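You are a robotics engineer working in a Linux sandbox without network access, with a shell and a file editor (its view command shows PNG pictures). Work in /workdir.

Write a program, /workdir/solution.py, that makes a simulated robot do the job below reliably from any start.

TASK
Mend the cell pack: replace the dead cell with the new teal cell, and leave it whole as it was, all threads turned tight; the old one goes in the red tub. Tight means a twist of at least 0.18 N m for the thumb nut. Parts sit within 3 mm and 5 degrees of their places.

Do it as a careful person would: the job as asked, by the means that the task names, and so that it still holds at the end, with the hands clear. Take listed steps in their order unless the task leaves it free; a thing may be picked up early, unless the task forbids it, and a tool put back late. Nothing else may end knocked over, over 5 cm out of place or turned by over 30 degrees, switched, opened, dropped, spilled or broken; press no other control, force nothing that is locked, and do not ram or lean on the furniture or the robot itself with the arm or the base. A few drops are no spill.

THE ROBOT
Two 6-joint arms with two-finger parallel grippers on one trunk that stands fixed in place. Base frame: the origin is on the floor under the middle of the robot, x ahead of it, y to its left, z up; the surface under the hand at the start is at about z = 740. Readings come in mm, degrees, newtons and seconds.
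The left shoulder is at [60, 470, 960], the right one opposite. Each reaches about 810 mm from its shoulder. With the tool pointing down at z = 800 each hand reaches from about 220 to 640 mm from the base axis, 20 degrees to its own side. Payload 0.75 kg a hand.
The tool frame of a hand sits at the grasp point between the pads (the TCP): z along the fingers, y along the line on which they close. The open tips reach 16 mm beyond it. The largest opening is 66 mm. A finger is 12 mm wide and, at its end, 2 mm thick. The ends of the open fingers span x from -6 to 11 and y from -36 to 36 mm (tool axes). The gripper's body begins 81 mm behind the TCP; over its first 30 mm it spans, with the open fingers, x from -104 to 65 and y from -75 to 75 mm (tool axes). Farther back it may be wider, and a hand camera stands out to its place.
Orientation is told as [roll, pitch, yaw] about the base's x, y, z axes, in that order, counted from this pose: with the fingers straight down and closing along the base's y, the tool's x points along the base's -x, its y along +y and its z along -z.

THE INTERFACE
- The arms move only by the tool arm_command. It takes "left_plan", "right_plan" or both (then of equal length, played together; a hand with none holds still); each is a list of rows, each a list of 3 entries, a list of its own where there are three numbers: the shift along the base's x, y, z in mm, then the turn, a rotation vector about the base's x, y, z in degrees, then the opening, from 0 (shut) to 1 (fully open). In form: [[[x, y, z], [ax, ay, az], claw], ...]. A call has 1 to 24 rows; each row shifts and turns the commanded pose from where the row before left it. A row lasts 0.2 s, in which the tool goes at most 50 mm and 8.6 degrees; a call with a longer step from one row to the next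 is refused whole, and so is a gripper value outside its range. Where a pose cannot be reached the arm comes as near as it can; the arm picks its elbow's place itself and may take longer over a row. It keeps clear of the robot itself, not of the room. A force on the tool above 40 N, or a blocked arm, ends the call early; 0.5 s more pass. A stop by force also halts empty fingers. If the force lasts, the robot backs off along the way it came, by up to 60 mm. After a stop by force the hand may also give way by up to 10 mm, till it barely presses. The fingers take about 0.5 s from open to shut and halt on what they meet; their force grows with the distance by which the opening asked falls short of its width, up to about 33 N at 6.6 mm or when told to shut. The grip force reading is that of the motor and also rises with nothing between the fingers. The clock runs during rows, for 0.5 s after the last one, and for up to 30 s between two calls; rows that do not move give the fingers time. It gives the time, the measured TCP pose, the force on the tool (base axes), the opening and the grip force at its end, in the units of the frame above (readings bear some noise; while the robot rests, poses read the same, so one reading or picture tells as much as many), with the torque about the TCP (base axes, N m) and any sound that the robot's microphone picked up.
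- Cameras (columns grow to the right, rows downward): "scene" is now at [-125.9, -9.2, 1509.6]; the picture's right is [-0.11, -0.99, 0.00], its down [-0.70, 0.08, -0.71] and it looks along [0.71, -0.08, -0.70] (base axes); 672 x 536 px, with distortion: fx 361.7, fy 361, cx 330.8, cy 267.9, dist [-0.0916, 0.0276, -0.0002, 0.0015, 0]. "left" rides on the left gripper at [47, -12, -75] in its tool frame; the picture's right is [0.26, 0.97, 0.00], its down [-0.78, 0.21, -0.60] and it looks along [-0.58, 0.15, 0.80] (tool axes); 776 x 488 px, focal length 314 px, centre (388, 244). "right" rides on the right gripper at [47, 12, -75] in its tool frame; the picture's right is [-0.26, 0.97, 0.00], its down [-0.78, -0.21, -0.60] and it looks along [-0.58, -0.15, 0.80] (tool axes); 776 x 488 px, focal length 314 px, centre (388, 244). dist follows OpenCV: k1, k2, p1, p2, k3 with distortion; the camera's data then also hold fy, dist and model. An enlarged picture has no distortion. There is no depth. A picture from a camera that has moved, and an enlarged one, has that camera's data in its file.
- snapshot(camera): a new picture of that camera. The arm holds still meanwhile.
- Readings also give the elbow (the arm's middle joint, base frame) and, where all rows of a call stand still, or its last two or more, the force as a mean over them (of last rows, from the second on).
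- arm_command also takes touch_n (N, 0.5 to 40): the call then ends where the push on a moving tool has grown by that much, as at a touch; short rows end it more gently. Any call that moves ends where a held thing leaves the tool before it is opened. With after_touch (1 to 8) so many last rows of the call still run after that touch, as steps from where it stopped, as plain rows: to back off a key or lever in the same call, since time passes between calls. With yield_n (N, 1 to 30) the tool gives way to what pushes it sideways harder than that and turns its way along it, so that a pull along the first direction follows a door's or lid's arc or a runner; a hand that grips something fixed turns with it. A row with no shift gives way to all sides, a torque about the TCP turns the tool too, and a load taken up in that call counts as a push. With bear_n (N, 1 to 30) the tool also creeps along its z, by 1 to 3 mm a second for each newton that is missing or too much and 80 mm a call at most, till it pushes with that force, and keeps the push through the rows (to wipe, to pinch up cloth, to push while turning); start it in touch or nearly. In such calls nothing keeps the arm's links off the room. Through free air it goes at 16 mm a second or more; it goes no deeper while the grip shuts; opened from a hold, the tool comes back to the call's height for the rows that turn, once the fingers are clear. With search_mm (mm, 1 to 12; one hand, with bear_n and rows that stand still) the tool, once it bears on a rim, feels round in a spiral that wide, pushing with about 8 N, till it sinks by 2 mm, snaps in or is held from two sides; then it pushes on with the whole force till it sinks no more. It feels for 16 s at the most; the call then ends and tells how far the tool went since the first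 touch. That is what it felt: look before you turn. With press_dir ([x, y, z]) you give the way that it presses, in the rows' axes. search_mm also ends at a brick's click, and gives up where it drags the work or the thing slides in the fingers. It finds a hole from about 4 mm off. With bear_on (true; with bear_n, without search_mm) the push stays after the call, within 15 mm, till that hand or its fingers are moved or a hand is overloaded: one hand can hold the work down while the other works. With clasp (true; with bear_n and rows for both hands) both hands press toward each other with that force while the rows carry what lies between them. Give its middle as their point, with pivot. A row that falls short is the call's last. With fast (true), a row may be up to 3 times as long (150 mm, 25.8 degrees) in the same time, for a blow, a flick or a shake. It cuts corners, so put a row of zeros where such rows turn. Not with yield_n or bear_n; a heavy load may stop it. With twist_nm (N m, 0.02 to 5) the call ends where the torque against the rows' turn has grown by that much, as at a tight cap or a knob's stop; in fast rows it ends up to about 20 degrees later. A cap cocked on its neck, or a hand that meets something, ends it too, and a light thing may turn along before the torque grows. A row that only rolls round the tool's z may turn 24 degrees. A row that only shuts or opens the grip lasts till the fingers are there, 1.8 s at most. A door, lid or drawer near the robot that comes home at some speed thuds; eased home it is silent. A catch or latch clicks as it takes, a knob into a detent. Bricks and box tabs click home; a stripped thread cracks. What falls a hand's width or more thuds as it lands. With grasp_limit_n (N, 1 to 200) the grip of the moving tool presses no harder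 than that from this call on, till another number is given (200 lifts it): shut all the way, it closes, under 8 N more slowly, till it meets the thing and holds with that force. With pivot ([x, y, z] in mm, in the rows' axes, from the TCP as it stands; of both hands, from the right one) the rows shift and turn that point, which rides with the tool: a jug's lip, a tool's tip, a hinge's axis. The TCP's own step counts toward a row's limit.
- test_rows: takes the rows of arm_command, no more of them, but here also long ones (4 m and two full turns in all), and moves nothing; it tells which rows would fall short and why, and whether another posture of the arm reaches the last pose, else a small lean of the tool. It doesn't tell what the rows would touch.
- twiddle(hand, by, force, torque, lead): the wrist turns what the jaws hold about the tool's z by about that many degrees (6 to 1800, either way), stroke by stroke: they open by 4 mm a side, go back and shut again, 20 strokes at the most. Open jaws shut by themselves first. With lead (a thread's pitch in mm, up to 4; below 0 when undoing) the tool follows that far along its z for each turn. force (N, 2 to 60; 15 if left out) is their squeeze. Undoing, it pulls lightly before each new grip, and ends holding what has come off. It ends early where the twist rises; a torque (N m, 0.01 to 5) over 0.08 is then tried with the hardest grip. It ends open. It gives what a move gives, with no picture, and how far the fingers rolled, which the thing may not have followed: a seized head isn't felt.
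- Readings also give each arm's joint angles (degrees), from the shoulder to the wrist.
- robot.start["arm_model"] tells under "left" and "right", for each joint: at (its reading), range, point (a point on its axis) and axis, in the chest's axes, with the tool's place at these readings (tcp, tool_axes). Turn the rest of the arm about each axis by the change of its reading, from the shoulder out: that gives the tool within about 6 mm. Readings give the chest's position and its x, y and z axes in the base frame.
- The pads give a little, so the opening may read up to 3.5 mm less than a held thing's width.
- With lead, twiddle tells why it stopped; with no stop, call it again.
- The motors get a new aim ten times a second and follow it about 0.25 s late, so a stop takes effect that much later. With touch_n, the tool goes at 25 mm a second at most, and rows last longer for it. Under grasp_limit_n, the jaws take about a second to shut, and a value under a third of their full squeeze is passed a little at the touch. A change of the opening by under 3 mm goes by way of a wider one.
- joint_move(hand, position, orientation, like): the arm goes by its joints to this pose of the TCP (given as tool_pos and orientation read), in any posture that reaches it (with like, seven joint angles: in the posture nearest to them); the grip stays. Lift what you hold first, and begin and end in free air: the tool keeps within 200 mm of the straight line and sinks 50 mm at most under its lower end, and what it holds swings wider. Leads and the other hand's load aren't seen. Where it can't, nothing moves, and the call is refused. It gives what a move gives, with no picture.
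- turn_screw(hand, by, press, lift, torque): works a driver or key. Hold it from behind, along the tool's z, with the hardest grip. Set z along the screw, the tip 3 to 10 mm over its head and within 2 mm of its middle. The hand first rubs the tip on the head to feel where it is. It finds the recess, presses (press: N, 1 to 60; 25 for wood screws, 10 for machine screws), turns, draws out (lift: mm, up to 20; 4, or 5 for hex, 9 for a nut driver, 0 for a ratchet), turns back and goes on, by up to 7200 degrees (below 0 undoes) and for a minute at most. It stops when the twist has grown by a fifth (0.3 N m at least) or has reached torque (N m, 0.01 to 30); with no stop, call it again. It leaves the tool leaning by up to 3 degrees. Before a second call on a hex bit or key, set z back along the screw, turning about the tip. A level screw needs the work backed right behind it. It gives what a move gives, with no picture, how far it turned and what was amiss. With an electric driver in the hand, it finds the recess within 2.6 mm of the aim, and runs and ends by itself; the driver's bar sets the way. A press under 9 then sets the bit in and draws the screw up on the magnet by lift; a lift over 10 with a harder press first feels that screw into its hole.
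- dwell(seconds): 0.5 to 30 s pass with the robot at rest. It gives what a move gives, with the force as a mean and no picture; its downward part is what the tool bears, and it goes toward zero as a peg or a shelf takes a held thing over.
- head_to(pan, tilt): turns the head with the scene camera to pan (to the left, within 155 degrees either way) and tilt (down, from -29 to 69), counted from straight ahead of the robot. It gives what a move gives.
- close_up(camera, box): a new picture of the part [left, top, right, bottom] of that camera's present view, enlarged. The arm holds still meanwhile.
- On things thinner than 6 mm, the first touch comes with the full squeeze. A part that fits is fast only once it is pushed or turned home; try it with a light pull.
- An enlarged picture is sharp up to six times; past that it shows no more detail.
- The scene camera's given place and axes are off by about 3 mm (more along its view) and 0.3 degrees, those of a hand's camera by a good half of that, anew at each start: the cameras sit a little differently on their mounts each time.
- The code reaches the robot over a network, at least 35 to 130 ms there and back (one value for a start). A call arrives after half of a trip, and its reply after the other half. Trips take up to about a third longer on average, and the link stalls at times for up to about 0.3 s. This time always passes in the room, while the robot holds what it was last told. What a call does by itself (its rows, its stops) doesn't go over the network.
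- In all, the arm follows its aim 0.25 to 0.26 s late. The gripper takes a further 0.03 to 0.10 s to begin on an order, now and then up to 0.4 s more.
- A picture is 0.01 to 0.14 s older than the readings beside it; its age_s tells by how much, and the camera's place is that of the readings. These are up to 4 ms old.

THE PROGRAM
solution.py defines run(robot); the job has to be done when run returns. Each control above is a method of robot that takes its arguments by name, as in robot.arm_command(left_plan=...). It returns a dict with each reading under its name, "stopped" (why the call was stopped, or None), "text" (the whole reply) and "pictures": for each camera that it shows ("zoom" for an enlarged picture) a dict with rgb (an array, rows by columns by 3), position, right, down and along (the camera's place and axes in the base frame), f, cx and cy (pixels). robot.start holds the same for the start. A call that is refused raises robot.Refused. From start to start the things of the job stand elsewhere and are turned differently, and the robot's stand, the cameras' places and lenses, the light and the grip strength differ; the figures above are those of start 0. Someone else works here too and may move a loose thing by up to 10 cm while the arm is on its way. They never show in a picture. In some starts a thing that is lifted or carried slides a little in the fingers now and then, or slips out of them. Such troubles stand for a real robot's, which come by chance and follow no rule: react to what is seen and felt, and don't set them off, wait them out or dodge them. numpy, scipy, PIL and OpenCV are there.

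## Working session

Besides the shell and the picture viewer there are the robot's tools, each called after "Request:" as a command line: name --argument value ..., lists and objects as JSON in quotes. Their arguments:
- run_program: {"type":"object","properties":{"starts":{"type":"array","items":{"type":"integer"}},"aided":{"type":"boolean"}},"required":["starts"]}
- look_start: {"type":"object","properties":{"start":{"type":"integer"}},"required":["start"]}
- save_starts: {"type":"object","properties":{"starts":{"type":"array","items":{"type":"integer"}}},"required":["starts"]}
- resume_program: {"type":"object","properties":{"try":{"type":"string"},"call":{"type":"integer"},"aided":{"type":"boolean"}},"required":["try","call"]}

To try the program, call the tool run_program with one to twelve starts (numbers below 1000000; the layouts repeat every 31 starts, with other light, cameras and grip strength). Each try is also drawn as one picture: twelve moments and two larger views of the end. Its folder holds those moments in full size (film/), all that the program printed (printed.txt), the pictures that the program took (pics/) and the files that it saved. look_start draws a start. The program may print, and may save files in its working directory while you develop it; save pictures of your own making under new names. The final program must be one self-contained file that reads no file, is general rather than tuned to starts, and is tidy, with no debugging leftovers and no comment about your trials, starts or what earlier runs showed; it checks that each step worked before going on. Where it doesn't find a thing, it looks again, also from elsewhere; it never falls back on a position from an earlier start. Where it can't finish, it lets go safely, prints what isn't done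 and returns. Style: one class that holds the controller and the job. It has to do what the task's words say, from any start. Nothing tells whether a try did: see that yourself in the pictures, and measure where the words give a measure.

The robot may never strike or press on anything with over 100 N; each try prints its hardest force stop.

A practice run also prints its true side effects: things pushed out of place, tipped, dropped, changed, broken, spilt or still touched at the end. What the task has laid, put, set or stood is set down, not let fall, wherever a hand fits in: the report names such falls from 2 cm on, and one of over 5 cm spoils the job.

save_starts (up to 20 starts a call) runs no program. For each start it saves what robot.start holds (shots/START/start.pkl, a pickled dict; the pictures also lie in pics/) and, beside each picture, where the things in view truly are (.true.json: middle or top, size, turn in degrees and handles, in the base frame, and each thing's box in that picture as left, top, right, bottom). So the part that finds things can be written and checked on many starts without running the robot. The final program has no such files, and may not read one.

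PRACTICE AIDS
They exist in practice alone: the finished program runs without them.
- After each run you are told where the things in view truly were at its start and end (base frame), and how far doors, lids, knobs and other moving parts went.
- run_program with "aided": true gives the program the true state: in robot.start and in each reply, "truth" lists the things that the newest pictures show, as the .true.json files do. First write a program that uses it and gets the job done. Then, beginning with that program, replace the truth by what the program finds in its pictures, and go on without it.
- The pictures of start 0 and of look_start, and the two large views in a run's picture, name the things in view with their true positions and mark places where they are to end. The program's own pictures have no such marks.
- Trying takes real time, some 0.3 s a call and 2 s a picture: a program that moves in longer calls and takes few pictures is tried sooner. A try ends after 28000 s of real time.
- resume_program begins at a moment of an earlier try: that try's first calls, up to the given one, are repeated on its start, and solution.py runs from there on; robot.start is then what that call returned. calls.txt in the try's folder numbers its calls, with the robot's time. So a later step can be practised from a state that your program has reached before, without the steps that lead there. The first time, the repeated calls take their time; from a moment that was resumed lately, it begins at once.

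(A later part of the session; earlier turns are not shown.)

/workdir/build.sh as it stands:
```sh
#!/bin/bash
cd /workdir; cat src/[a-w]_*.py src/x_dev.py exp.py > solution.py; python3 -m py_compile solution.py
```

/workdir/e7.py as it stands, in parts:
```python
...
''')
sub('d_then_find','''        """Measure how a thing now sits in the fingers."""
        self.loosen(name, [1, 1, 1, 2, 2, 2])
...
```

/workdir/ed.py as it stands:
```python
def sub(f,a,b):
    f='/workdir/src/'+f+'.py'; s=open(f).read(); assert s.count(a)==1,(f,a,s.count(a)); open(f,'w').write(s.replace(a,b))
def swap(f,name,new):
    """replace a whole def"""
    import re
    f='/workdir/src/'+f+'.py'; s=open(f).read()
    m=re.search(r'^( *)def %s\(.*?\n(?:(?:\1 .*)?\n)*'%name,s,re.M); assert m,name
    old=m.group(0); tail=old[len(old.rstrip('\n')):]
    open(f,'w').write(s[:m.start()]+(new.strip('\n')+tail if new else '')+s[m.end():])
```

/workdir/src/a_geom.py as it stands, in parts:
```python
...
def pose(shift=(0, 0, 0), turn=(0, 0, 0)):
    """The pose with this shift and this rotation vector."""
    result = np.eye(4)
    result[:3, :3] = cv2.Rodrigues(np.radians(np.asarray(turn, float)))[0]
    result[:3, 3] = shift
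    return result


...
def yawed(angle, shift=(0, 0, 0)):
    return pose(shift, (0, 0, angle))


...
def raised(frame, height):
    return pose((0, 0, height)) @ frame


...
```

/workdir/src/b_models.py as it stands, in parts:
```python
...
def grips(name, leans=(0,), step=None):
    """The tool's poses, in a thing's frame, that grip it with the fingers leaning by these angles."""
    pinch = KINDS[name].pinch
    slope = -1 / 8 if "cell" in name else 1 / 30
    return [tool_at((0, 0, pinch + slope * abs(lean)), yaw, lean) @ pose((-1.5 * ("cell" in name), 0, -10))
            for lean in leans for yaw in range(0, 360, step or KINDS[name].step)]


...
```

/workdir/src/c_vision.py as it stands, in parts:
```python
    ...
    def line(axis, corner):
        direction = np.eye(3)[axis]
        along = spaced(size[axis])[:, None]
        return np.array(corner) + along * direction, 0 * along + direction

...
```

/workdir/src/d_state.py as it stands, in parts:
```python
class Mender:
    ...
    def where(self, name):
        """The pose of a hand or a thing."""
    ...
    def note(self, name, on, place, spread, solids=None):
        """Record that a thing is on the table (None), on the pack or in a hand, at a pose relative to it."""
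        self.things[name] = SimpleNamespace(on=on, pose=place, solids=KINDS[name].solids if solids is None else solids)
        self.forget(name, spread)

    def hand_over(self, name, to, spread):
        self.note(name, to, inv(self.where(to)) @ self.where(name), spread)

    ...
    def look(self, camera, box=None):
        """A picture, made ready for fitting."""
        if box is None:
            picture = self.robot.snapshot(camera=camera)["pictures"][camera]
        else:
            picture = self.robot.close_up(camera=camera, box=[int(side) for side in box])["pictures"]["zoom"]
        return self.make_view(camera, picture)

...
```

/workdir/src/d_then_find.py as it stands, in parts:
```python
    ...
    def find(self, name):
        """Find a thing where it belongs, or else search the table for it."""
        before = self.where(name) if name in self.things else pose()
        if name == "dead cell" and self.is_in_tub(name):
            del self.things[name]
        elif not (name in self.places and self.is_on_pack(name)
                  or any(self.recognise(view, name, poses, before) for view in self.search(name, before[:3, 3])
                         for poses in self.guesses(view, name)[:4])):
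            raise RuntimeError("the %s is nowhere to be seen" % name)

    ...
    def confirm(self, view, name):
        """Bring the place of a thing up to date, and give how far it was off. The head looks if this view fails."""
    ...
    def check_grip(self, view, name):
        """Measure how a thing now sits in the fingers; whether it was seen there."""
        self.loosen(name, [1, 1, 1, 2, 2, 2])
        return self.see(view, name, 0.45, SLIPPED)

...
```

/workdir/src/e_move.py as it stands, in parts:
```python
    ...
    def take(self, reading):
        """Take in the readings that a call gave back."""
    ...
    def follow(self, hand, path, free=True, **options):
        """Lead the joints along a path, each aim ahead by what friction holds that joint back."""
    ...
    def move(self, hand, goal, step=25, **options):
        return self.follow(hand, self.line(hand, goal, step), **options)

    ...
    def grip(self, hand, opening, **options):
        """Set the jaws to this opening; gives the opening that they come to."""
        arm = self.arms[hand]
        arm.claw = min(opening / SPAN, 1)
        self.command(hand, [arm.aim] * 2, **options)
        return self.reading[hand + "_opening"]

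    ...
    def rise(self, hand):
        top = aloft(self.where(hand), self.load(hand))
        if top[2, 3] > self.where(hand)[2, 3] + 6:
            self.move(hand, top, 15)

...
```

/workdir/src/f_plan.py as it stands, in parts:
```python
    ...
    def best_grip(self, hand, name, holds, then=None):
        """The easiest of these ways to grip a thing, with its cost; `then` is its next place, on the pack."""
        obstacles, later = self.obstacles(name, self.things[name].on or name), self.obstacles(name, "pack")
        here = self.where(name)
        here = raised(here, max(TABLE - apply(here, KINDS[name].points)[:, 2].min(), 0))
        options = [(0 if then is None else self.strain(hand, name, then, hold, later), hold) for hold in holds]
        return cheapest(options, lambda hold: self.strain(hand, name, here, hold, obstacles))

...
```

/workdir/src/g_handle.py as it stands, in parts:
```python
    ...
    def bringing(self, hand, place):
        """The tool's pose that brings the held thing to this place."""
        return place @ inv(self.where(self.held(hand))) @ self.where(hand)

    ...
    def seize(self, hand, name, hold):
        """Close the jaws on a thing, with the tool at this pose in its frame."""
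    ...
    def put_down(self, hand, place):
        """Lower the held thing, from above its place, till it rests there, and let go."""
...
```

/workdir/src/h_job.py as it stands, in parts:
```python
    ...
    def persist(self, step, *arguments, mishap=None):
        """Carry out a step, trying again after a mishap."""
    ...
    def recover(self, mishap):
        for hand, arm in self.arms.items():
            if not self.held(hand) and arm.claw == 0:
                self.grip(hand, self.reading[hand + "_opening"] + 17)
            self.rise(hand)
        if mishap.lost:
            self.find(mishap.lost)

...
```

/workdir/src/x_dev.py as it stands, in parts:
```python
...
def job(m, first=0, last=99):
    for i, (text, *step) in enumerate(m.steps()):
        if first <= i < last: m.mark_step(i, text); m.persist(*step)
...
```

View /tmp/a.png

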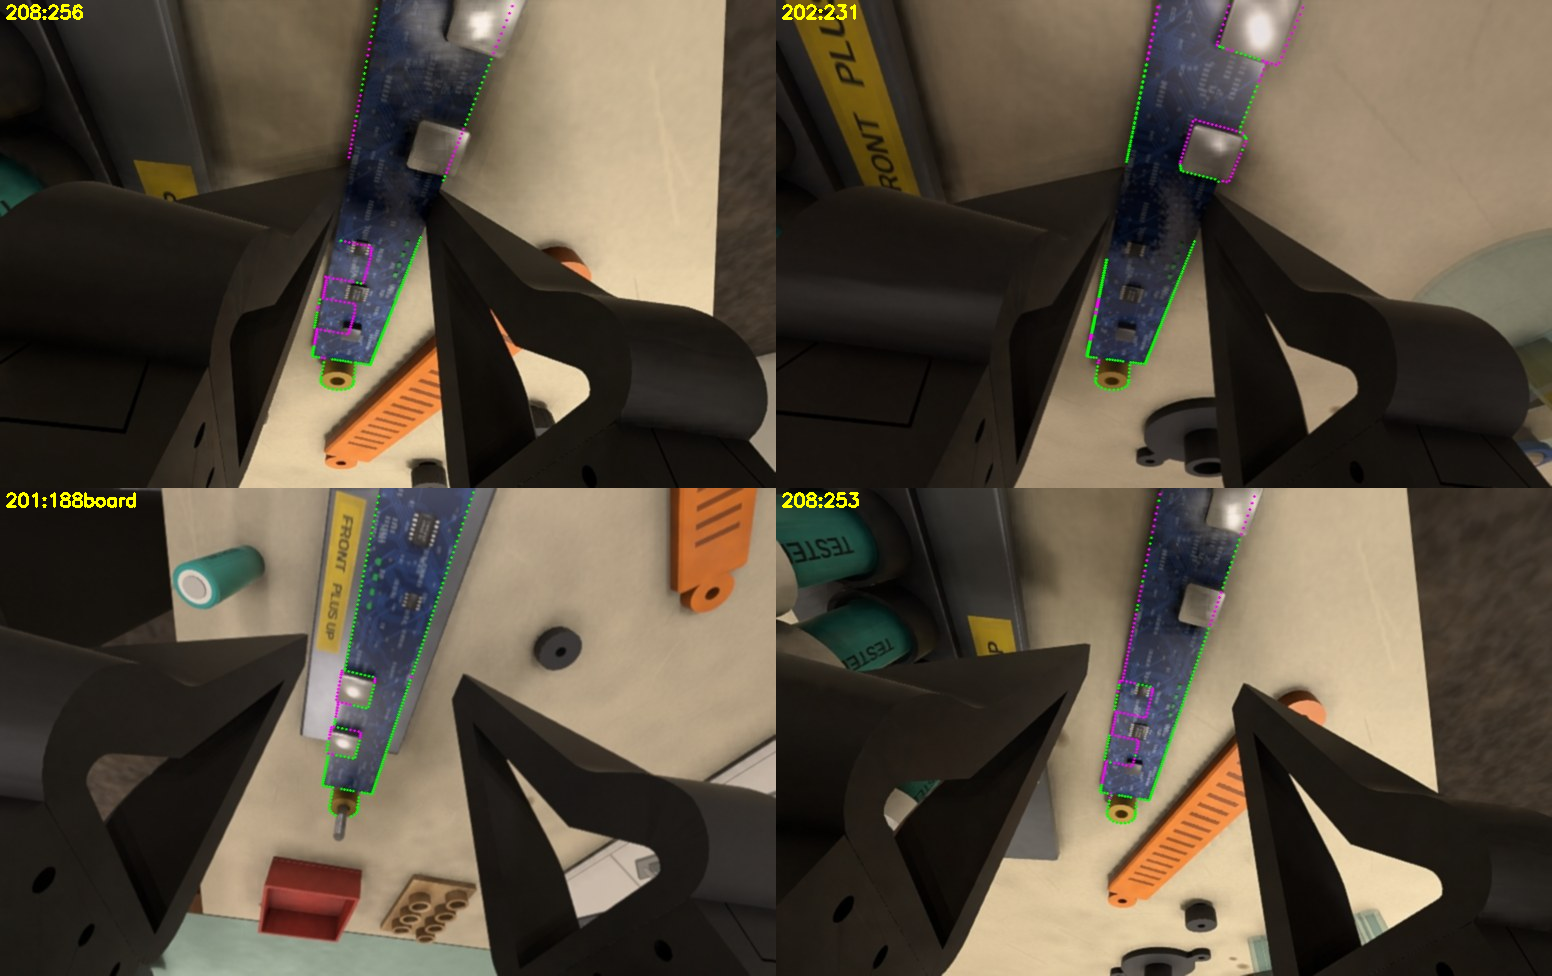

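Request:
resume_program --try "032_start208" --call 247 --aided true

```text
start 208: the program ran to its end; ended at 599 s after 20 calls; force stops 0; side effects: none; picture: runs/033_start208/film.png
truly, at the start (base frame, mm): cell pack base middle [535.0, 234.0, 794.0], turned -128.0 degrees; teal cell middle [575.0, 285.0, 785.0], turned -128.0 degrees; teal cell middle [543.0, 244.0, 785.0], turned -128.0 degrees; teal cell middle [630.0, -13.0, 781.0], turned 113.0 degrees; teal cell middle [511.0, 203.0, 785.0], turned -128.0 degrees; teal cell middle [495.0, 182.0, 785.0], turned -128.0 degrees; cell spacer middle [535.0, 234.0, 805.0], turned -128.0 degrees; charge board middle [534.0, 234.0, 823.0], turned -128.0 degrees; pack cover middle [535.0, 234.0, 832.0], turned -128.0 degrees; thumb nut middle [594.0, 310.0, 844.0], turned -128.0 degrees; thumb nut middle [476.0, 158.0, 844.0], turned -128.0 degrees; dead cell middle [527.0, 223.0, 785.0], turned -128.0 degrees; red tub top [482.0, -78.0, 744.0], turned -90.0 degrees; reject tub middle [482.0, -78.0, 757.0], turned -90.0 degrees; turbine casing middle [462.0, 575.0, 762.0], turned 180.0 degrees; spacer ring middle [437.0, 682.0, 760.0], turned -90.0 degrees
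truly, at the end (base frame, mm): cell pack base middle [534.0, 234.0, 794.0], turned -128.0 degrees; teal cell middle [558.0, 265.0, 785.0], turned -127.0 degrees; teal cell middle [542.0, 244.0, 785.0], turned -127.0 degrees; teal cell middle [526.0, 224.0, 785.0], turned -159.0 degrees; teal cell middle [511.0, 203.0, 785.0], turned -127.0 degrees; teal cell middle [495.0, 182.0, 785.0], turned -128.0 degrees; cell spacer middle [535.0, 234.0, 805.0], turned -127.0 degrees; charge board middle [430.0, 275.0, 745.0], turned -143.0 degrees; pack cover middle [486.0, 370.0, 744.0], turned -150.0 degrees; thumb nut middle [531.0, 475.0, 747.0], turned -169.0 degrees; thumb nut middle [442.0, 430.0, 747.0], turned -159.0 degrees; dead cell middle [495.0, -95.0, 753.0], turned -162.0 degrees; red tub top [482.0, -78.0, 744.0], turned -90.0 degrees; turbine casing middle [462.0, 575.0, 762.0], turned 180.0 degrees; reject tub middle [482.0, -78.0, 757.0], turned -90.0 degrees; turbine cover middle [627.0, 565.0, 751.0], turned 0.0 degrees
EXC Mishap('the board has slipped from the fingers')
```

```bash
cd /workdir && ./lg 33_208 | grep -v "^  File\|^    " | cut -c1-150; ./lg 32_208 | head -24 | cut -c1-130; grep -h "find .* pack" runs/03[012]*/log.txt | wc -l;  for d in runs/03[012]*; do echo -n "${d#runs/} "; grep -m2 "scene pack" $d/log.txt | awk '{printf "%s %s  ",$5,$6}'; echo; done | column -c 200
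```

```text
 fit 251 left board 46 0.61 [-0.3 -0.7 -0. -0. 0. -0.]
 fit 253 left board 58 0.54 [0.3 0.2 0.1 0. 0. 0.]
 settle 254 0 [0.5 0.3 -1.5] [0.5 0.3 -1.5 -0.2 -0.2 0.]
 descend 254 left [441. 263. 756.] yaw 45 lean 0 [30. 36. 99. -4. 45. 74.] 0.0s
 fit 256 left board 74 0.59 [-0.2 -0.9 1.4 0.5 0.8 0.2]
 seize 256 27.2 32.7 2.5s
 fit 258 left board 77 0.56 [0.6 0.4 -1.1 -1.3 -0.6 -0.3]
HOLD 0 0 [-0.75 -0.19 15.68] [0.08 0.8] 27.2
 fit 260 left board 124 0.71 [0.1 0.1 -0.2 -0.2 -0.1 -0.]
HOLD 0 1 [-0.87 -0.29 15.92] [-0.01 0.96] 27.2
 fit 262 left board 133 0.73 [0. 0. -0. -0.1 -0. -0.]
HOLD 0 2 [-0.89 -0.32 15.96] [-0.01 1.03] 27.2
 fit 264 left board 134 0.74 [0. -0. -0. -0.1 -0. -0.]
HOLD 0 3 [-0.93 -0.34 16.] [-0.02 1.13] 27.2
 ! 265 arm_command None ['heard: thud']
 fit 266 left board 19 0.41 WIDE [-2.4 -1.1 -4.6 -10. 6.5 -11.6]
HOLD 0 4 [-0.93 -0.34 16.] [-0.02 1.13] 13.8
 ! 267 arm_command stopped in row 1 (left hand): the held thing left the tool; the commanded pose is now the measured one []
Traceback (most recent call last):
 File "solution.py", line 1770, in run
 try: experiment(m)
 ~~~~~~~~~~^^^
 File "solution.py", line 1781, in experiment
 m.move(h,raised(m.where(h),22),15); m.check_grip(m.look(h),name); T=inv(m.where(name))@m.where(h)
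 ~~~~~~^^^^^^^^^^^^^^^^^^^^^^^^^^^^
 File "solution.py", line 1046, in move
 return self.follow(hand, self.line(hand, goal, step), **options)
 ~~~~~~~~~~~^^^^^^^^^^^^^^^^^^^^^^^^^^^^^^^^^^^^^^^^^^^^^^
 File "solution.py", line 1012, in follow
 done = self.command(hand, aims + aims[-1:], **options)
 File "solution.py", line 1725, in command
 r = Mender.command(self, hand, aims, **o); a = self.arms[hand]
 File "solution.py", line 984, in command
 raise Mishap("the %s has slipped from the fingers" % name, name)
<run_path>.Mishap: the board has slipped from the fingers
MARK end 267 t 598.5
cpu 8.877618971
PLAN {11: 0.9041851300344468, 12: 0.17913334833547626, 6: 0.296384648468319} /workdir/runs/032_start208
MARK 0 find the things 0 t 0.0
 fit 7 scene pack 723 0.96 [8.3 -1.7 0.9 0. -0. 0.6]
 fit 7 scene pack 779 0.94 [-8.5 1.8 0.7 -0. 0. 0.6]
 fit 7 scene pack 723 0.96 [8.3 -1.7 0.9 0. -0. 0.6]
 find 7 pack (None, '[535. 234. 740.] yaw 52 lean 0') 2.5s
 ! FOUND pack (None, [-0.0, 0.0, 0.0], 0) true []
 fit 11 scene tub 398 0.87 [2.4 -0.2 -1.6 -0. -0.1 0.3]
 fit 11 scene tub 108 0.42 [10.4 7.5 -0.8 -0. -0.1 0.3]
 fit 11 scene tub 398 0.87 [2.4 -0.2 -1.6 -0. -0.1 0.3]
 find 11 tub (None, '[484. -78. 740.] yaw -270 lean 0') 2.7s
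 ! FOUND tub (None, [-277.0, -150.0, -0.0], 0) true []
 fit 15 scene new cell 43 0.89 [-4.7 1.6 1. 0.1 -0. -0.1]
 fit 15 scene new cell 43 0.89 [4.7 -1.6 1. -0.1 0. 0.1]
 fit 15 scene new cell 29 0.74 [-0.8 -0.1 -2.1 -3.1 -0. -0.]
 fit 15 scene new cell 24 0.65 [1. -3.4 -3. -2.9 0.1 -0.]
 fit 15 scene new cell 43 0.89 [4.7 -1.6 1. -0.1 0. 0.1]
 find 15 new cell (None, '[639. -12. 741.] yaw -4 lean 0') 1.6s
 ! FOUND new cell (None, [-130.0, -233.0, 1.0], 0) true [([-136.0, -226.0, 41.0], 0)]
MARK 1 pick out the dead cell 16 t 18.2
 fit 18 left left 97 0.90 [0.1 0.8 -1. 0. 0. 0.1]
 fit 18 left pack 490 0.95 [10.2 0.9 -0.8 1.1 -3.4 -1.4]
 tealness 18 20:0.66 31:0.57 29:-0.24 29:0.62 28:0.65 28:0.68 0.0s
 fit 20 left left 120 1.00 [0. 0. -0. 0. 0. 0.]
36bash: column: command not found
```

```bash
cd /workdir && for d in runs/03[012]*; do echo -n "${d#runs/0} "; grep -m3 "scene pack" $d/log.txt | awk '{printf "%s/%s ",$5,$6}'; echo; done | paste - - ; ./fv 32 3 0.7 201:197raw 208:265raw 210:326raw 205:191raw 207:459raw 209:223raw 211:39raw 204:211raw 2>&1; for s in 208 210 207 209 211 204 201 205; do echo $s $(ls runs/032_start$s/views | tail -22 | sed 's/.pkl//; s/^0*//' | tr '\n' ' '); done
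```

```text
30_start1 776/0.82 883/0.85 883/0.85 	30_start15 711/0.85 794/0.86 794/0.86 
30_start16 569/0.83 719/0.91 719/0.91 	30_start18 849/0.89 910/0.89 849/0.89 
30_start22 867/0.93 917/0.92 867/0.93 	30_start23 829/0.90 901/0.90 901/0.90 
30_start25 904/0.93 953/0.93 904/0.93 	30_start26 893/0.93 937/0.93 893/0.93 
30_start27 798/0.83 923/0.86 923/0.86 	30_start28 846/0.96 923/0.97 846/0.96 
30_start30 524/0.83 669/0.92 669/0.92 	30_start6 742/0.85 831/0.86 831/0.86 
31_start100 881/0.86 964/0.87 964/0.87 	31_start101 800/0.83 910/0.85 910/0.85 
31_start102 917/0.89 1028/0.90 1028/0.90 	31_start103 828/0.90 894/0.90 894/0.90 
31_start104 801/0.95 861/0.93 801/0.95 	31_start105 838/0.87 935/0.88 935/0.88 
31_start106 770/0.82 872/0.85 872/0.85 	31_start107 859/0.85 947/0.86 947/0.86 
31_start115 848/0.93 902/0.93 848/0.93 	31_start120 691/0.83 789/0.86 789/0.86 
31_start93 640/0.83 736/0.85 736/0.85 	31_start96 837/0.85 970/0.89 970/0.89 
32_start200 874/0.86 959/0.87 959/0.87 	32_start201 754/0.86 861/0.88 861/0.88 
32_start202 524/0.83 663/0.92 663/0.92 	32_start203 925/0.90 1009/0.91 1009/0.91 
32_start204 907/0.90 979/0.90 907/0.90 	32_start205 748/0.86 857/0.88 857/0.88 
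32_start206 887/0.91 956/0.91 956/0.91 	32_start207 887/0.84 965/0.85 965/0.85 
32_start208 723/0.96 779/0.94 723/0.96 	32_start209 724/0.90 795/0.90 795/0.90 
32_start210 683/0.86 794/0.89 794/0.89 	32_start211 820/0.94 883/0.93 820/0.94 
Traceback (most recent call last):
  File "/workdir/./fv", line 9, in <module>
    p=pickle.load(open(d+'/views/%04d.pkl'%int(c),'rb'))[1]; fs.append(cv2.imdecode(p['rgb'],1)); L.append(a); continue
                  ~~~~^^^^^^^^^^^^^^^^^^^^^^^^^^^^^^^^^
FileNotFoundError: [Errno 2] No such file or directory: '/workdir/runs/032_start210/views/0326.pkl'
208 228 230 233 235 237 240 247 251 253 256 262 265 268 271 274 276 278 280 285 287 289 291
210 314 316 324 325 328 330 334 335 337 339 343 344 346 348 352 353 355 357 361 362 364 366
207 465 466 469 470 473 474 475 476 477 480 481 482 483 484 486 488 490 492 497 499 501 503
209 191 194 204 207 209 212 214 221 223 225 227 229 231 233 235 237 239 241 243 245 247 249
211 19 21 23 25 28 30 35 43 45 47 49 51 53 55 57 59 61 63 65 67 69 71
204 213 214 216 220 221 223 227 228 230 234 235 237 239 241 243 245 247 252 254 256 258 262
201 153 156 162 166 173 176 182 186 188 197 201 204 207 210 212 214 216 218 223 225 227 229
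205 169 171 173 176 184 191 195 196 199 200 202 206 207 210 212 214 216 218 222 224 226 228
```

```bash
cd /workdir && cat > exp.py <<'E'
RESUME=('032_start208',247)
def experiment(m):
    h=m.main; name='board'
    m.note(name,None,m.where(name)@yawed(180),[1]*6); m.places[name]=m.places[name]@yawed(180)
    for k in range(8):
        try:
            m.grip(h,50,grasp_limit_n=14 if k==0 else 200)
            m.seize(h,name,raised(m.best_grip(h,name,grips(name),m.where('pack')@m.places[name])[1],-2*(k==0))); place=m.where(name)
            m.hand_over(name,h,[1]*6)
            m.rise(h)
            for i in range(2):
                m.check_grip(m.look(h),name); T=inv(m.where(name))@m.where(h)
                print('HOLD',k,i,T[:3,3],57.3*T[:2,2],m.reading[h+'_opening'],m.reading[h+'_grip_force']); m.take(m.robot.dwell(seconds=4))
            m.put_down(h,place); m.confirm(m.look(h),name)
        except Mishap as e:
            print('HOLD',k,e); m.recover(e)
E
./build.sh
```

```text
(no output)
```

Request:
resume_program --try "032_start208" --call 247 --aided true

```text
start 208: the program ran to its end; ended at 906 s after 197 calls; force stops 0; side effects: none; picture: runs/034_start208/film.png
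truly, at the start (base frame, mm): cell pack base middle [535.0, 234.0, 794.0], turned -128.0 degrees; teal cell middle [575.0, 285.0, 785.0], turned -128.0 degrees; teal cell middle [543.0, 244.0, 785.0], turned -128.0 degrees; teal cell middle [630.0, -13.0, 781.0], turned 113.0 degrees; teal cell middle [511.0, 203.0, 785.0], turned -128.0 degrees; teal cell middle [495.0, 182.0, 785.0], turned -128.0 degrees; cell spacer middle [535.0, 234.0, 805.0], turned -128.0 degrees; charge board middle [534.0, 234.0, 823.0], turned -128.0 degrees; pack cover middle [535.0, 234.0, 832.0], turned -128.0 degrees; thumb nut middle [594.0, 310.0, 844.0], turned -128.0 degrees; thumb nut middle [476.0, 158.0, 844.0], turned -128.0 degrees; dead cell middle [527.0, 223.0, 785.0], turned -128.0 degrees; red tub top [482.0, -78.0, 744.0], turned -90.0 degrees; reject tub middle [482.0, -78.0, 757.0], turned -90.0 degrees; turbine casing middle [462.0, 575.0, 762.0], turned 180.0 degrees; spacer ring middle [437.0, 682.0, 760.0], turned -90.0 degrees
truly, at the end (base frame, mm): cell pack base middle [534.0, 234.0, 794.0], turned -128.0 degrees; teal cell middle [574.0, 286.0, 785.0], turned -127.0 degrees; teal cell middle [558.0, 265.0, 785.0], turned -127.0 degrees; teal cell middle [542.0, 244.0, 785.0], turned -127.0 degrees; teal cell middle [526.0, 224.0, 785.0], turned -159.0 degrees; teal cell middle [511.0, 203.0, 785.0], turned -127.0 degrees; teal cell middle [495.0, 182.0, 785.0], turned -128.0 degrees; cell spacer middle [535.0, 234.0, 805.0], turned -127.0 degrees; charge board middle [447.0, 257.0, 745.0], turned -134.0 degrees; pack cover middle [486.0, 370.0, 744.0], turned -150.0 degrees; thumb nut middle [531.0, 475.0, 747.0], turned -169.0 degrees; thumb nut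 middle [442.0, 430.0, 747.0], turned -159.0 degrees; dead cell middle [495.0, -95.0, 753.0], turned -162.0 degrees; red tub top [482.0, -78.0, 744.0], turned -90.0 degrees; turbine casing middle [462.0, 575.0, 762.0], turned 180.0 degrees; reject tub middle [482.0, -78.0, 757.0], turned -90.0 degrees
```

```bash
cd /workdir && grep "HOLD\|  !" runs/034_start208/log.txt | cut -c1-150
```

```text
HOLD 0 0 [-1.29 -0.02 16.03] [0.86 0.5 ] 27.8 12.3
HOLD 0 1 [-1.23 -0.1  16.14] [0.89 0.86] 27.8 12.6
HOLD 1 0 [-0.55  0.08 16.1 ] [0.72 0.04] 27.2 33.1
HOLD 1 1 [-0.54  0.08 16.14] [0.74 0.09] 27.2 32.5
HOLD 2 0 [ 0.64 -0.32 15.7 ] [0.42 1.96] 27.1 33.1
HOLD 2 1 [ 0.64 -0.39 15.77] [0.45 2.3 ] 27.1 32.9
HOLD 3 0 [ 0.99  0.2  15.98] [ 0.72 -0.65] 27.3 32.8
HOLD 3 1 [ 1.01  0.19 16.17] [ 0.81 -0.46] 27.3 32.7
HOLD 4 0 [ 0.03  0.01 16.18] [0.48 0.3 ] 27.3 32.8
HOLD 4 1 [ 0.04 -0.01 16.23] [0.49 0.4 ] 27.3 33.3
HOLD 5 0 [-0.17  0.22 16.21] [ 0.45 -0.68] 27.2 33.0
HOLD 5 1 [-0.15  0.15 16.45] [ 0.55 -0.25] 27.2 32.5
HOLD 6 0 [-0.07 -0.33 16.27] [0.98 1.81] 27.1 32.7
HOLD 6 1 [-0.04 -0.41 16.37] [1.01 2.19] 27.1 32.7
HOLD 7 0 [-0.29 -0.09 15.96] [0.55 0.75] 27.3 32.5
HOLD 7 1 [-0.23 -0.15 16.08] [0.6  1.07] 27.3 33.1
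```

```bash
cd /workdir && python3 - <<'E'
from ed import *
sub('d_then_find','''        before = self.where(name) if name in self.things else pose()
''','''        before = self.where(name) if self.main else np.zeros((4, 4))
''')
E
cat > exp.py <<'E'
RESUME=None
def experiment(m):
    job(m,0,3); job(m,4,8)
    h=m.main; name='board'; rng=np.random.default_rng(0); low=None
    for k in range(30):
        F=(200,10)[k%2]
        try:
            if low is None or k%10==0:
                m.grip(h,50,grasp_limit_n=F)
                m.seize(h,name,m.best_grip(h,name,grips(name))[1]); low=m.where(h); place=m.where(name)
            else:
                m.grip(h,0,grasp_limit_n=F)
            m.hand_over(name,h,[1]*6)
            m.rise(h); m.grip(h,0)
            m.check_grip(m.look(h),name); T=inv(m.where(name))@m.where(h)
            print('HOLD',k,F,T[:3,3],57.3*T[:2,2],m.reading[h+'_opening'],m.reading[h+'_grip_force'])
            g=m.bringing(h,place); m.follow(h,m.line(h,raised(g,10),25)); m.move(h,raised(g,-2),3,free=False)
            m.note(name,None,place,[1]*6); m.grip(h,36)
        except Mishap as e:
            print('HOLD',k,F,e); low=None; m.persist(lambda:0,mishap=e)
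E
./build.sh; OMP_NUM_THREADS=1 timeout 550 python3 mock.py 11; grep -c HOLD /tmp/mock11/log.txt; tail -3 /tmp/mock11/log.txt
```

```text
{'new cell': (None, np.float64(226.2)), 'board': (None, np.float64(272.9)), 'cover': (None, np.float64(208.8)), 'first nut': (None, np.float64(183.1)), 'second nut': (None, np.float64(428.1)), 'dead cell': ('pack', np.float64(0.0))} [-240.4   -59.33   13.  ] {'first nut': np.float64(6.5), 'second nut': np.float64(6.5)}
30
HOLD 29 10 [ 0.03  0.03 -3.17] [ 0.05 -0.22] 27.3 0.1
MARK end 391 t 432.399999999984
cpu 97.410671186
```

Request:
run_program --starts '[107,201,202,208,15,100,101,102]' --aided true

```text
start 107: the program ran to its end; ended at 807 s after 438 calls; force stops 0; side effects: none; picture: runs/035_start107/film.png
truly, at the start (base frame, mm): cell pack base middle [442.0, 135.0, 794.0], turned -95.0 degrees; teal cell middle [448.0, 200.0, 785.0], turned -95.0 degrees; teal cell middle [445.0, 174.0, 785.0], turned -95.0 degrees; teal cell middle [443.0, 148.0, 785.0], turned -95.0 degrees; teal cell middle [527.0, -71.0, 772.0], turned -83.0 degrees; teal cell middle [438.0, 96.0, 785.0], turned -95.0 degrees; teal cell middle [436.0, 70.0, 785.0], turned -95.0 degrees; cell spacer middle [442.0, 135.0, 805.0], turned -95.0 degrees; charge board middle [441.0, 135.0, 823.0], turned -95.0 degrees; pack cover middle [442.0, 135.0, 832.0], turned -95.0 degrees; thumb nut middle [451.0, 231.0, 844.0], turned -95.0 degrees; thumb nut middle [433.0, 40.0, 844.0], turned -95.0 degrees; dead cell middle [441.0, 122.0, 785.0], turned -95.0 degrees; red tub top [382.0, -178.0, 744.0], turned -90.0 degrees; reject tub middle [382.0, -178.0, 757.0], turned -90.0 degrees; cell holder middle [537.0,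 -178.0, 750.0], turned -90.0 degrees
truly, at the end (base frame, mm): cell pack base middle [411.0, 163.0, 794.0], turned -95.0 degrees; teal cell middle [417.0, 228.0, 785.0], turned -95.0 degrees; teal cell middle [414.0, 202.0, 785.0], turned -95.0 degrees; teal cell middle [412.0, 176.0, 785.0], turned -95.0 degrees; teal cell middle [527.0, -71.0, 772.0], turned -83.0 degrees; teal cell middle [408.0, 124.0, 785.0], turned -95.0 degrees; teal cell middle [406.0, 98.0, 785.0], turned -95.0 degrees; cell spacer middle [411.0, 163.0, 805.0], turned -95.0 degrees; charge board middle [519.0, 436.0, 750.0], turned 7.0 degrees; pack cover middle [304.0, 174.0, 744.0], turned -90.0 degrees; thumb nut middle [304.0, 27.0, 747.0], turned 125.0 degrees; thumb nut middle [587.0, 406.0, 747.0], turned -162.0 degrees; dead cell middle [410.0, 150.0, 785.0], turned -95.0 degrees; red tub top [382.0, -178.0, 744.0], turned -90.0 degrees; reject tub middle [382.0, -178.0, 757.0], turned -90.0 degrees; spacer ring middle [337.0, 582.0, 760.0], turned -90.0 degrees
EXC RuntimeError('the board is nowhere to be seen')

start 201: the program ran to its end; ended at 484 s after 231 calls; force stops 0; side effects: none; picture: runs/035_start201/film.png
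truly, at the start (base frame, mm): cell pack base middle [453.0, 52.0, 794.0], turned -89.0 degrees; teal cell middle [451.0, 117.0, 785.0], turned -89.0 degrees; teal cell middle [452.0, 91.0, 785.0], turned -89.0 degrees; teal cell middle [452.0, 65.0, 785.0], turned -89.0 degrees; teal cell middle [565.0, -54.0, 772.0], turned 152.0 degrees; teal cell middle [454.0, 13.0, 785.0], turned -89.0 degrees; teal cell middle [454.0, -13.0, 785.0], turned -89.0 degrees; cell spacer middle [453.0, 52.0, 805.0], turned -89.0 degrees; charge board middle [452.0, 52.0, 823.0], turned -89.0 degrees; pack cover middle [453.0, 52.0, 832.0], turned -89.0 degrees; thumb nut middle [451.0, 148.0, 844.0], turned -89.0 degrees; thumb nut middle [455.0, -44.0, 844.0], turned -89.0 degrees; dead cell middle [453.0, 39.0, 785.0], turned -89.0 degrees; red tub top [382.0, -228.0, 744.0], turned -90.0 degrees; reject tub middle [382.0, -228.0, 757.0], turned -90.0 degrees; turbine casing middle [362.0, 425.0, 762.0], turned 180.0 degrees
truly, at the end (base frame, mm): cell pack base middle [374.0, 140.0, 794.0], turned -89.0 degrees; teal cell middle [373.0, 204.0, 785.0], turned -89.0 degrees; teal cell middle [373.0, 178.0, 785.0], turned -89.0 degrees; teal cell middle [373.0, 153.0, 785.0], turned -89.0 degrees; teal cell middle [565.0, -54.0, 772.0], turned 152.0 degrees; teal cell middle [374.0, 101.0, 785.0], turned -89.0 degrees; teal cell middle [375.0, 75.0, 785.0], turned -89.0 degrees; cell spacer middle [374.0, 139.0, 805.0], turned -89.0 degrees; charge board middle [294.0, -23.0, 745.0], turned -87.0 degrees; pack cover middle [486.0, 267.0, 744.0], turned -45.0 degrees; thumb nut middle [545.0, 296.0, 747.0], turned -140.0 degrees; thumb nut middle [487.0, 145.0, 747.0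], turned -85.0 degrees; dead cell middle [374.0, 127.0, 785.0], turned -89.0 degrees; red tub top [382.0, -228.0, 744.0], turned -90.0 degrees; reject tub middle [382.0, -228.0, 757.0], turned -90.0 degrees; spacer ring middle [337.0, 532.0, 760.0], turned -90.0 degrees
EXC RuntimeError('the board is nowhere to be seen')

start 202: the program ran to its end; ended at 601 s after 300 calls; force stops 0; side effects: none; picture: runs/035_start202/film.png
truly, at the start (base frame, mm): cell pack base middle [472.0, 326.0, 794.0], turned -145.0 degrees; teal cell middle [525.0, 363.0, 785.0], turned -145.0 degrees; teal cell middle [504.0, 348.0, 785.0], turned -145.0 degrees; teal cell middle [483.0, 333.0, 785.0], turned -145.0 degrees; teal cell middle [317.0, 151.0, 772.0], turned -109.0 degrees; teal cell middle [440.0, 303.0, 785.0], turned -145.0 degrees; teal cell middle [419.0, 288.0, 785.0], turned -145.0 degrees; cell spacer middle [472.0, 326.0, 805.0], turned -145.0 degrees; charge board middle [472.0, 326.0, 823.0], turned -145.0 degrees; pack cover middle [472.0, 326.0, 832.0], turned -145.0 degrees; thumb nut middle [551.0, 381.0, 844.0], turned -145.0 degrees; thumb nut middle [394.0, 270.0, 844.0], turned -145.0 degrees; dead cell middle [462.0, 318.0, 785.0], turned -145.0 degrees; red tub top [414.0, -71.0, 744.0], turned -105.0 degrees; reject tub middle [414.0, -71.0, 757.0], turned -105.0 degrees; turbine casing middle [362.0, 575.0, 762.0], turned 180.0 degrees
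truly, at the end (base frame, mm): cell pack base middle [473.0, 326.0, 794.0], turned -145.0 degrees; teal cell middle [526.0, 364.0, 785.0], turned -145.0 degrees; teal cell middle [504.0, 349.0, 785.0], turned -145.0 degrees; teal cell middle [483.0, 334.0, 785.0], turned -145.0 degrees; teal cell middle [317.0, 151.0, 772.0], turned -109.0 degrees; teal cell middle [441.0, 303.0, 785.0], turned -145.0 degrees; teal cell middle [420.0, 288.0, 785.0], turned -145.0 degrees; cell spacer middle [473.0, 326.0, 805.0], turned -145.0 degrees; charge board middle [402.0, 68.0, 745.0], turned -164.0 degrees; pack cover middle [472.0, 188.0, 744.0], turned -165.0 degrees; thumb nut middle [458.0, 489.0, 747.0], turned 175.0 degrees; thumb nut middle [293.0, 9.0, 747.0], turned 139.0 degrees; dead cell middle [462.0, 319.0, 785.0], turned -145.0 degrees; red tub top [414.0, -71.0, 744.0], turned -105.0 degrees; reject tub middle [414.0, -71.0, 757.0], turned -105.0 degrees; cell holder middle [537.0, -78.0, 750.0], turned -90.0 degrees
EXC RuntimeError('the board is nowhere to be seen')

start 208: the program ran to its end; ended at 884 s after 462 calls; force stops 0; side effects: none; picture: runs/035_start208/film.png
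truly, at the start (base frame, mm): cell pack base middle [535.0, 234.0, 794.0], turned -128.0 degrees; teal cell middle [575.0, 285.0, 785.0], turned -128.0 degrees; teal cell middle [543.0, 244.0, 785.0], turned -128.0 degrees; teal cell middle [630.0, -13.0, 781.0], turned 113.0 degrees; teal cell middle [511.0, 203.0, 785.0], turned -128.0 degrees; teal cell middle [495.0, 182.0, 785.0], turned -128.0 degrees; cell spacer middle [535.0, 234.0, 805.0], turned -128.0 degrees; charge board middle [534.0, 234.0, 823.0], turned -128.0 degrees; pack cover middle [535.0, 234.0, 832.0], turned -128.0 degrees; thumb nut middle [594.0, 310.0, 844.0], turned -128.0 degrees; thumb nut middle [476.0, 158.0, 844.0], turned -128.0 degrees; dead cell middle [527.0, 223.0, 785.0], turned -128.0 degrees; red tub top [482.0, -78.0, 744.0], turned -90.0 degrees; reject tub middle [482.0, -78.0, 757.0], turned -90.0 degrees; turbine casing middle [462.0, 575.0, 762.0], turned 180.0 degrees; spacer ring middle [437.0, 682.0, 760.0], turned -90.0 degrees
truly, at the end (base frame, mm): cell pack base middle [535.0, 233.0, 794.0], turned -128.0 degrees; teal cell middle [575.0, 284.0, 785.0], turned -128.0 degrees; teal cell middle [559.0, 264.0, 785.0], turned -128.0 degrees; teal cell middle [543.0, 243.0, 785.0], turned -128.0 degrees; teal cell middle [630.0, -13.0, 781.0], turned 113.0 degrees; teal cell middle [511.0, 202.0, 785.0], turned -128.0 degrees; teal cell middle [495.0, 182.0, 785.0], turned -128.0 degrees; cell spacer middle [535.0, 233.0, 805.0], turned -128.0 degrees; charge board middle [421.0, 80.0, 747.0], turned 90.0 degrees; pack cover middle [517.0, 385.0, 744.0], turned -150.0 degrees; thumb nut middle [441.0, 430.0, 747.0], turned -161.0 degrees; thumb nut middle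 [531.0, 476.0, 747.0], turned -172.0 degrees; dead cell middle [527.0, 223.0, 785.0], turned -128.0 degrees; red tub top [484.0, -78.0, 744.0], turned -91.0 degrees; reject tub middle [484.0, -78.0, 757.0], turned -91.0 degrees; turbine casing middle [462.0, 575.0, 762.0], turned 180.0 degrees
EXC RuntimeError('the board is nowhere to be seen')

start 15: the program ran to its end; ended at 879 s after 468 calls; force stops 0; side effects: none; picture: runs/035_start15/film.png
truly, at the start (base frame, mm): cell pack base middle [453.0, 52.0, 794.0], turned -89.0 degrees; teal cell middle [451.0, 117.0, 785.0], turned -89.0 degrees; teal cell middle [452.0, 91.0, 785.0], turned -89.0 degrees; teal cell middle [452.0, 65.0, 785.0], turned -89.0 degrees; teal cell middle [565.0, -54.0, 772.0], turned 152.0 degrees; teal cell middle [454.0, 13.0, 785.0], turned -89.0 degrees; teal cell middle [454.0, -13.0, 785.0], turned -89.0 degrees; cell spacer middle [453.0, 52.0, 805.0], turned -89.0 degrees; charge board middle [452.0, 52.0, 823.0], turned -89.0 degrees; pack cover middle [453.0, 52.0, 832.0], turned -89.0 degrees; thumb nut middle [451.0, 148.0, 844.0], turned -89.0 degrees; thumb nut middle [455.0, -44.0, 844.0], turned -89.0 degrees; dead cell middle [453.0, 39.0, 785.0], turned -89.0 degrees; red tub top [382.0, -228.0, 744.0], turned -90.0 degrees; reject tub middle [382.0, -228.0, 757.0], turned -90.0 degrees; turbine casing middle [362.0, 425.0, 762.0], turned 180.0 degrees
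truly, at the end (base frame, mm): cell pack base middle [373.0, 140.0, 794.0], turned -89.0 degrees; teal cell middle [373.0, 153.0, 785.0], turned -89.0 degrees; teal cell middle [565.0, -54.0, 772.0], turned 152.0 degrees; teal cell middle [374.0, 101.0, 785.0], turned -89.0 degrees; teal cell middle [375.0, 75.0, 785.0], turned -89.0 degrees; cell spacer middle [373.0, 140.0, 805.0], turned -89.0 degrees; charge board middle [277.0, -33.0, 745.0], turned -93.0 degrees; pack cover middle [487.0, 264.0, 744.0], turned -45.0 degrees; thumb nut middle [545.0, 296.0, 747.0], turned -142.0 degrees; thumb nut middle [485.0, 144.0, 747.0], turned -87.0 degrees; dead cell middle [374.0, 127.0, 785.0], turned -89.0 degrees; red tub top [382.0, -228.0, 744.0], turned -90.0 degrees; reject tub middle [382.0, -228.0, 757.0], turned -90.0 degrees; cell holder middle [537.0, -228.0, 750.0], turned -90.0 degrees; processor cooler middle [477.0, -695.0, 757.0], turned -90.0 degrees

start 100: the program ran to its end; ended at 964 s after 488 calls; force stops 0; side effects: none; picture: runs/035_start100/film.png
truly, at the start (base frame, mm): cell pack base middle [401.0, 105.0, 794.0], turned -102.0 degrees; teal cell middle [414.0, 169.0, 785.0], turned -102.0 degrees; teal cell middle [409.0, 143.0, 785.0], turned -102.0 degrees; teal cell middle [404.0, 118.0, 785.0], turned -102.0 degrees; teal cell middle [484.0, -93.0, 772.0], turned -130.0 degrees; teal cell middle [393.0, 67.0, 785.0], turned -102.0 degrees; teal cell middle [388.0, 42.0, 785.0], turned -102.0 degrees; cell spacer middle [401.0, 105.0, 805.0], turned -102.0 degrees; charge board middle [401.0, 105.0, 823.0], turned -102.0 degrees; pack cover middle [401.0, 105.0, 832.0], turned -102.0 degrees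; thumb nut middle [420.0, 199.0, 844.0], turned -102.0 degrees; thumb nut middle [382.0, 11.0, 844.0], turned -102.0 degrees; dead cell middle [398.0, 93.0, 785.0], turned -102.0 degrees; red tub top [382.0, -228.0, 744.0], turned -90.0 degrees; reject tub middle [382.0, -228.0, 757.0], turned -90.0 degrees; cell holder middle [537.0, -228.0, 750.0], turned -90.0 degrees
truly, at the end (base frame, mm): cell pack base middle [381.0, 132.0, 794.0], turned -101.0 degrees; teal cell middle [394.0, 196.0, 785.0], turned -101.0 degrees; teal cell middle [389.0, 171.0, 785.0], turned -101.0 degrees; teal cell middle [384.0, 145.0, 785.0], turned -101.0 degrees; teal cell middle [484.0, -93.0, 772.0], turned -130.0 degrees; teal cell middle [374.0, 94.0, 785.0], turned -101.0 degrees; teal cell middle [369.0, 69.0, 785.0], turned -101.0 degrees; cell spacer middle [381.0, 132.0, 805.0], turned -101.0 degrees; charge board middle [290.0, 187.0, 745.0], turned -106.0 degrees; pack cover middle [497.0, 269.0, 744.0], turned -14.0 degrees; thumb nut middle [513.0, 179.0, 747.0], turned -109.0 degrees; thumb nut middle [423.0, 359.0, 747.0], turned -156.0 degrees; dead cell middle [379.0, 120.0, 785.0], turned -101.0 degrees; red tub top [382.0, -228.0, 744.0], turned -90.0 degrees; turbine casing middle [362.0, 425.0, 762.0], turned 180.0 degrees; turbine cover middle [527.0, 415.0, 751.0], turned 0.0 degrees

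start 101: the program ran to its end; ended at 760 s after 410 calls; force stops 0; side effects: none; picture: runs/035_start101/film.png
truly, at the start (base frame, mm): cell pack base middle [497.0, 156.0, 794.0], turned -76.0 degrees; teal cell middle [481.0, 219.0, 785.0], turned -76.0 degrees; teal cell middle [487.0, 193.0, 785.0], turned -76.0 degrees; teal cell middle [494.0, 168.0, 785.0], turned -76.0 degrees; teal cell middle [593.0, -54.0, 772.0], turned -11.0 degrees; teal cell middle [506.0, 118.0, 785.0], turned -76.0 degrees; teal cell middle [513.0, 93.0, 785.0], turned -76.0 degrees; cell spacer middle [497.0, 156.0, 805.0], turned -76.0 degrees; charge board middle [496.0, 155.0, 823.0], turned -76.0 degrees; pack cover middle [497.0, 156.0, 832.0], turned -76.0 degrees; thumb nut middle [473.0, 249.0, 844.0], turned -76.0 degrees; thumb nut middle [520.0, 62.0, 844.0], turned -76.0 degrees; dead cell middle [500.0, 143.0, 785.0], turned -76.0 degrees; red tub top [382.0, -78.0, 744.0], turned -90.0 degrees; reject tub middle [382.0, -78.0, 757.0], turned -90.0 degrees; cell holder middle [537.0, -78.0, 750.0], turned -90.0 degrees
truly, at the end (base frame, mm): cell pack base middle [437.0, 212.0, 794.0], turned -75.0 degrees; teal cell middle [420.0, 274.0, 785.0], turned -75.0 degrees; teal cell middle [427.0, 249.0, 785.0], turned -75.0 degrees; teal cell middle [433.0, 224.0, 785.0], turned -75.0 degrees; teal cell middle [593.0, -54.0, 772.0], turned -11.0 degrees; teal cell middle [446.0, 174.0, 785.0], turned -75.0 degrees; teal cell middle [453.0, 149.0, 785.0], turned -75.0 degrees; cell spacer middle [437.0, 212.0, 805.0], turned -75.0 degrees; charge board middle [501.0, 367.0, 745.0], turned -45.0 degrees; pack cover middle [336.0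, 158.0, 744.0], turned -75.0 degrees; thumb nut middle [304.0, 39.0, 747.0], turned -116.0 degrees; thumb nut middle [549.0, 443.0, 747.0], turned -99.0 degrees; dead cell middle [440.0, 199.0, 785.0], turned -76.0 degrees; red tub top [382.0, -78.0, 744.0], turned -90.0 degrees; turbine cover middle [527.0, 565.0, 751.0], turned 0.0 degrees; turbine casing middle [362.0, 575.0, 762.0], turned -180.0 degrees

start 102: the program ran to its end; ended at 773 s after 416 calls; force stops 0; side effects: none; picture: runs/035_start102/film.png
truly, at the start (base frame, mm): cell pack base middle [496.0, 202.0, 794.0], turned -43.0 degrees; teal cell middle [448.0, 246.0, 785.0], turned -43.0 degrees; teal cell middle [468.0, 229.0, 785.0], turned -43.0 degrees; teal cell middle [487.0, 211.0, 785.0], turned -43.0 degrees; teal cell middle [529.0, 8.0, 772.0], turned -175.0 degrees; teal cell middle [525.0, 176.0, 785.0], turned -43.0 degrees; teal cell middle [544.0, 158.0, 785.0], turned -43.0 degrees; cell spacer middle [496.0, 202.0, 805.0], turned -43.0 degrees; charge board middle [496.0, 202.0, 823.0], turned -43.0 degrees; pack cover middle [496.0, 202.0, 832.0], turned -43.0 degrees; thumb nut middle [426.0, 267.0, 844.0], turned -43.0 degrees; thumb nut middle [567.0, 137.0, 844.0], turned -43.0 degrees; dead cell middle [506.0, 194.0, 785.0], turned -43.0 degrees; red tub top [382.0, -128.0, 744.0], turned -90.0 degrees; reject tub middle [382.0, -128.0, 757.0], turned -90.0 degrees; cell holder middle [537.0, -128.0, 750.0], turned -90.0 degrees
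truly, at the end (base frame, mm): cell pack base middle [428.0, 241.0, 794.0], turned -42.0 degrees; teal cell middle [380.0, 285.0, 785.0], turned -42.0 degrees; teal cell middle [399.0, 267.0, 785.0], turned -42.0 degrees; teal cell middle [418.0, 250.0, 785.0], turned -42.0 degrees; teal cell middle [529.0, 8.0, 772.0], turned -175.0 degrees; teal cell middle [457.0, 215.0, 785.0], turned -42.0 degrees; teal cell middle [476.0, 197.0, 785.0], turned -42.0 degrees; cell spacer middle [428.0, 241.0, 805.0], turned -42.0 degrees; charge board middle [469.0, 342.0, 745.0], turned -44.0 degrees; pack cover middle [363.0, 146.0, 744.0], turned -45.0 degrees; thumb nut middle [307.0, 100.0, 747.0], turned 172.0 degrees; thumb nut middle [321.0, 39.0, 747.0], turned 178.0 degrees; dead cell middle [437.0, 232.0, 785.0], turned -42.0 degrees; red tub top [382.0, -128.0, 744.0], turned -90.0 degrees; turbine cover middle [527.0, 515.0, 751.0], turned 0.0 degrees; turbine casing middle [362.0, 525.0, 762.0], turned -180.0 degrees
```

```bash
cd /workdir; for d in runs/035_*; do echo -n "${d#runs/}: "; grep "^HOLD" $d/log.txt | tr -d '[]' | awk '{ if ($4=="the") printf "SLIP(%s,%s) ",$2,$3; else printf "%.0f ",$6}'; echo; grep "slipped.*again" $d/log.txt; done
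```

```text
035_start100: 16 16 16 16 16 16 17 SLIP(6,200) 17 16 17 16 16 16 16 16 16 16 16 16 SLIP(18,200) SLIP(19,10) 16 16 16 16 16 16 SLIP(26,200) 16 16 16 
035_start101: 16 16 16 16 16 16 17 17 17 17 16 16 16 16 15 16 15 16 16 16 16 16 16 16 16 16 17 17 17 17 
035_start102: 17 17 17 17 17 18 18 18 18 18 16 17 17 17 17 17 17 18 18 18 17 17 17 17 17 17 17 17 17 18 
035_start107: 16 16 17 17 17 17 17 17 17 17 16 16 16 17 16 17 17 17 17 18 17 17 17 17 18 18 18 18 SLIP(27,10) 
the board has slipped from the fingers; trying again
035_start15: 16 16 SLIP(2,200) 17 16 16 SLIP(6,200) 16 SLIP(8,200) 18 16 16 16 16 17 17 16 16 16 16 16 16 16 16 16 16 16 17 16 17 
035_start201: 16 16 16 SLIP(2,200) 
035_start202: 16 16 16 16 16 16 SLIP(5,10) 16 16 16 16 SLIP(10,200) 
the board has slipped from the fingers; trying again
035_start208: 16 16 16 16 16 16 16 16 16 17 16 16 SLIP(11,10) 16 16 18 17 16 SLIP(17,10) 16 16 SLIP(20,200) 16 16 16 16 16 16 16 SLIP(28,200) 
the board has slipped from the fingers; trying again
the board has slipped from the fingers; trying again
```

```bash
cd /workdir && for s in 201 202 107 208; do echo == $s; ./lg 35_$s | tac | sed '/HOLD.*the board/q' | tac | grep "fit" | cut -c1-75 | head -9; done; ./lg 32_206 | grep -B3 -A30 "! 334" | grep -v "\^\|~" | cut -c1-110 | tail -28
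```

```text
== 201
== 202
== 107
 fit 6 scene pack 861 0.85 [2.2 -2.4 0.4 0.3 0.1 -0.5]
 fit 6 scene pack 946 0.86 [-2.2 2.3 0.5 -0.3 -0.1 -0.5]
 fit 6 scene pack 946 0.86 [-2.2 2.3 0.5 -0.3 -0.1 -0.5]
 fit 10 scene tub 523 0.85 [1.9 0.8 -0.6 -0.1 -0.1 -0.1]
 fit 10 scene tub 139 0.44 [-8.5 7.7 0.4 0. 0.1 -0.1]
 fit 10 scene tub 523 0.85 [1.9 0.8 -0.6 -0.1 -0.1 -0.1]
 fit 14 scene new cell 65 0.91 [-5.6 1.7 -0.2 0. 0.4 -0.]
 fit 14 scene new cell 63 0.91 [5.6 -1.7 -0.3 -0. -0.4 -0.2]
 fit 14 scene new cell 40 0.75 [-1.4 -0.3 -3.2 -4. -0. -0.]
== 208
 fit 322 left pack 170 0.84 [-0.2 0. -0.1 -0. 0. -0.]
 settle 322 10 [6.1 -3.9 -10.] [-3.6 4.5 -5.5 -0.8 -0. -0.3]
 dip 333 [0.54 -0.52 44.92 2.68 0.39] 0.2s
 ! 334 arm_command stopped in row 12 (left hand): the force on the tool passed its limit at 49 N (the readings
the left arm was stopped in row 12 (left hand): the force on the tool passed its limit at 49 N (the readings a
 fit 337 left pack 106 0.87 [0.2 -0.4 -0. -0. -0. -0.]
Traceback (most recent call last):
 File "solution.py", line 1770, in run
 try: experiment(m)
 File "solution.py", line 1801, in experiment
 job(m)
 File "solution.py", line 1763, in job
 if first <= i < last: m.mark_step(i, text); m.persist(*step)
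 File "solution.py", line 1619, in persist
 return step(*arguments)
 File "solution.py", line 1589, in put_on
 self.seat(hand, place, (SPACER_TOP if name == "new cell" else STUD_TOP) - place[2, 3])
 File "solution.py", line 1390, in seat
 self.check_grip(view, name)
 File "solution.py", line 915, in check_grip
 return self.see(view, name, 0.45, SLIPPED)
 File "solution.py", line 742, in see
 return self.learn(view, name, self.tracer(view, name), least, stray).share >= least
 File "solution.py", line 1712, in learn
 return Mender.learn(self, view, name, *a)
 File "solution.py", line 716, in learn
```

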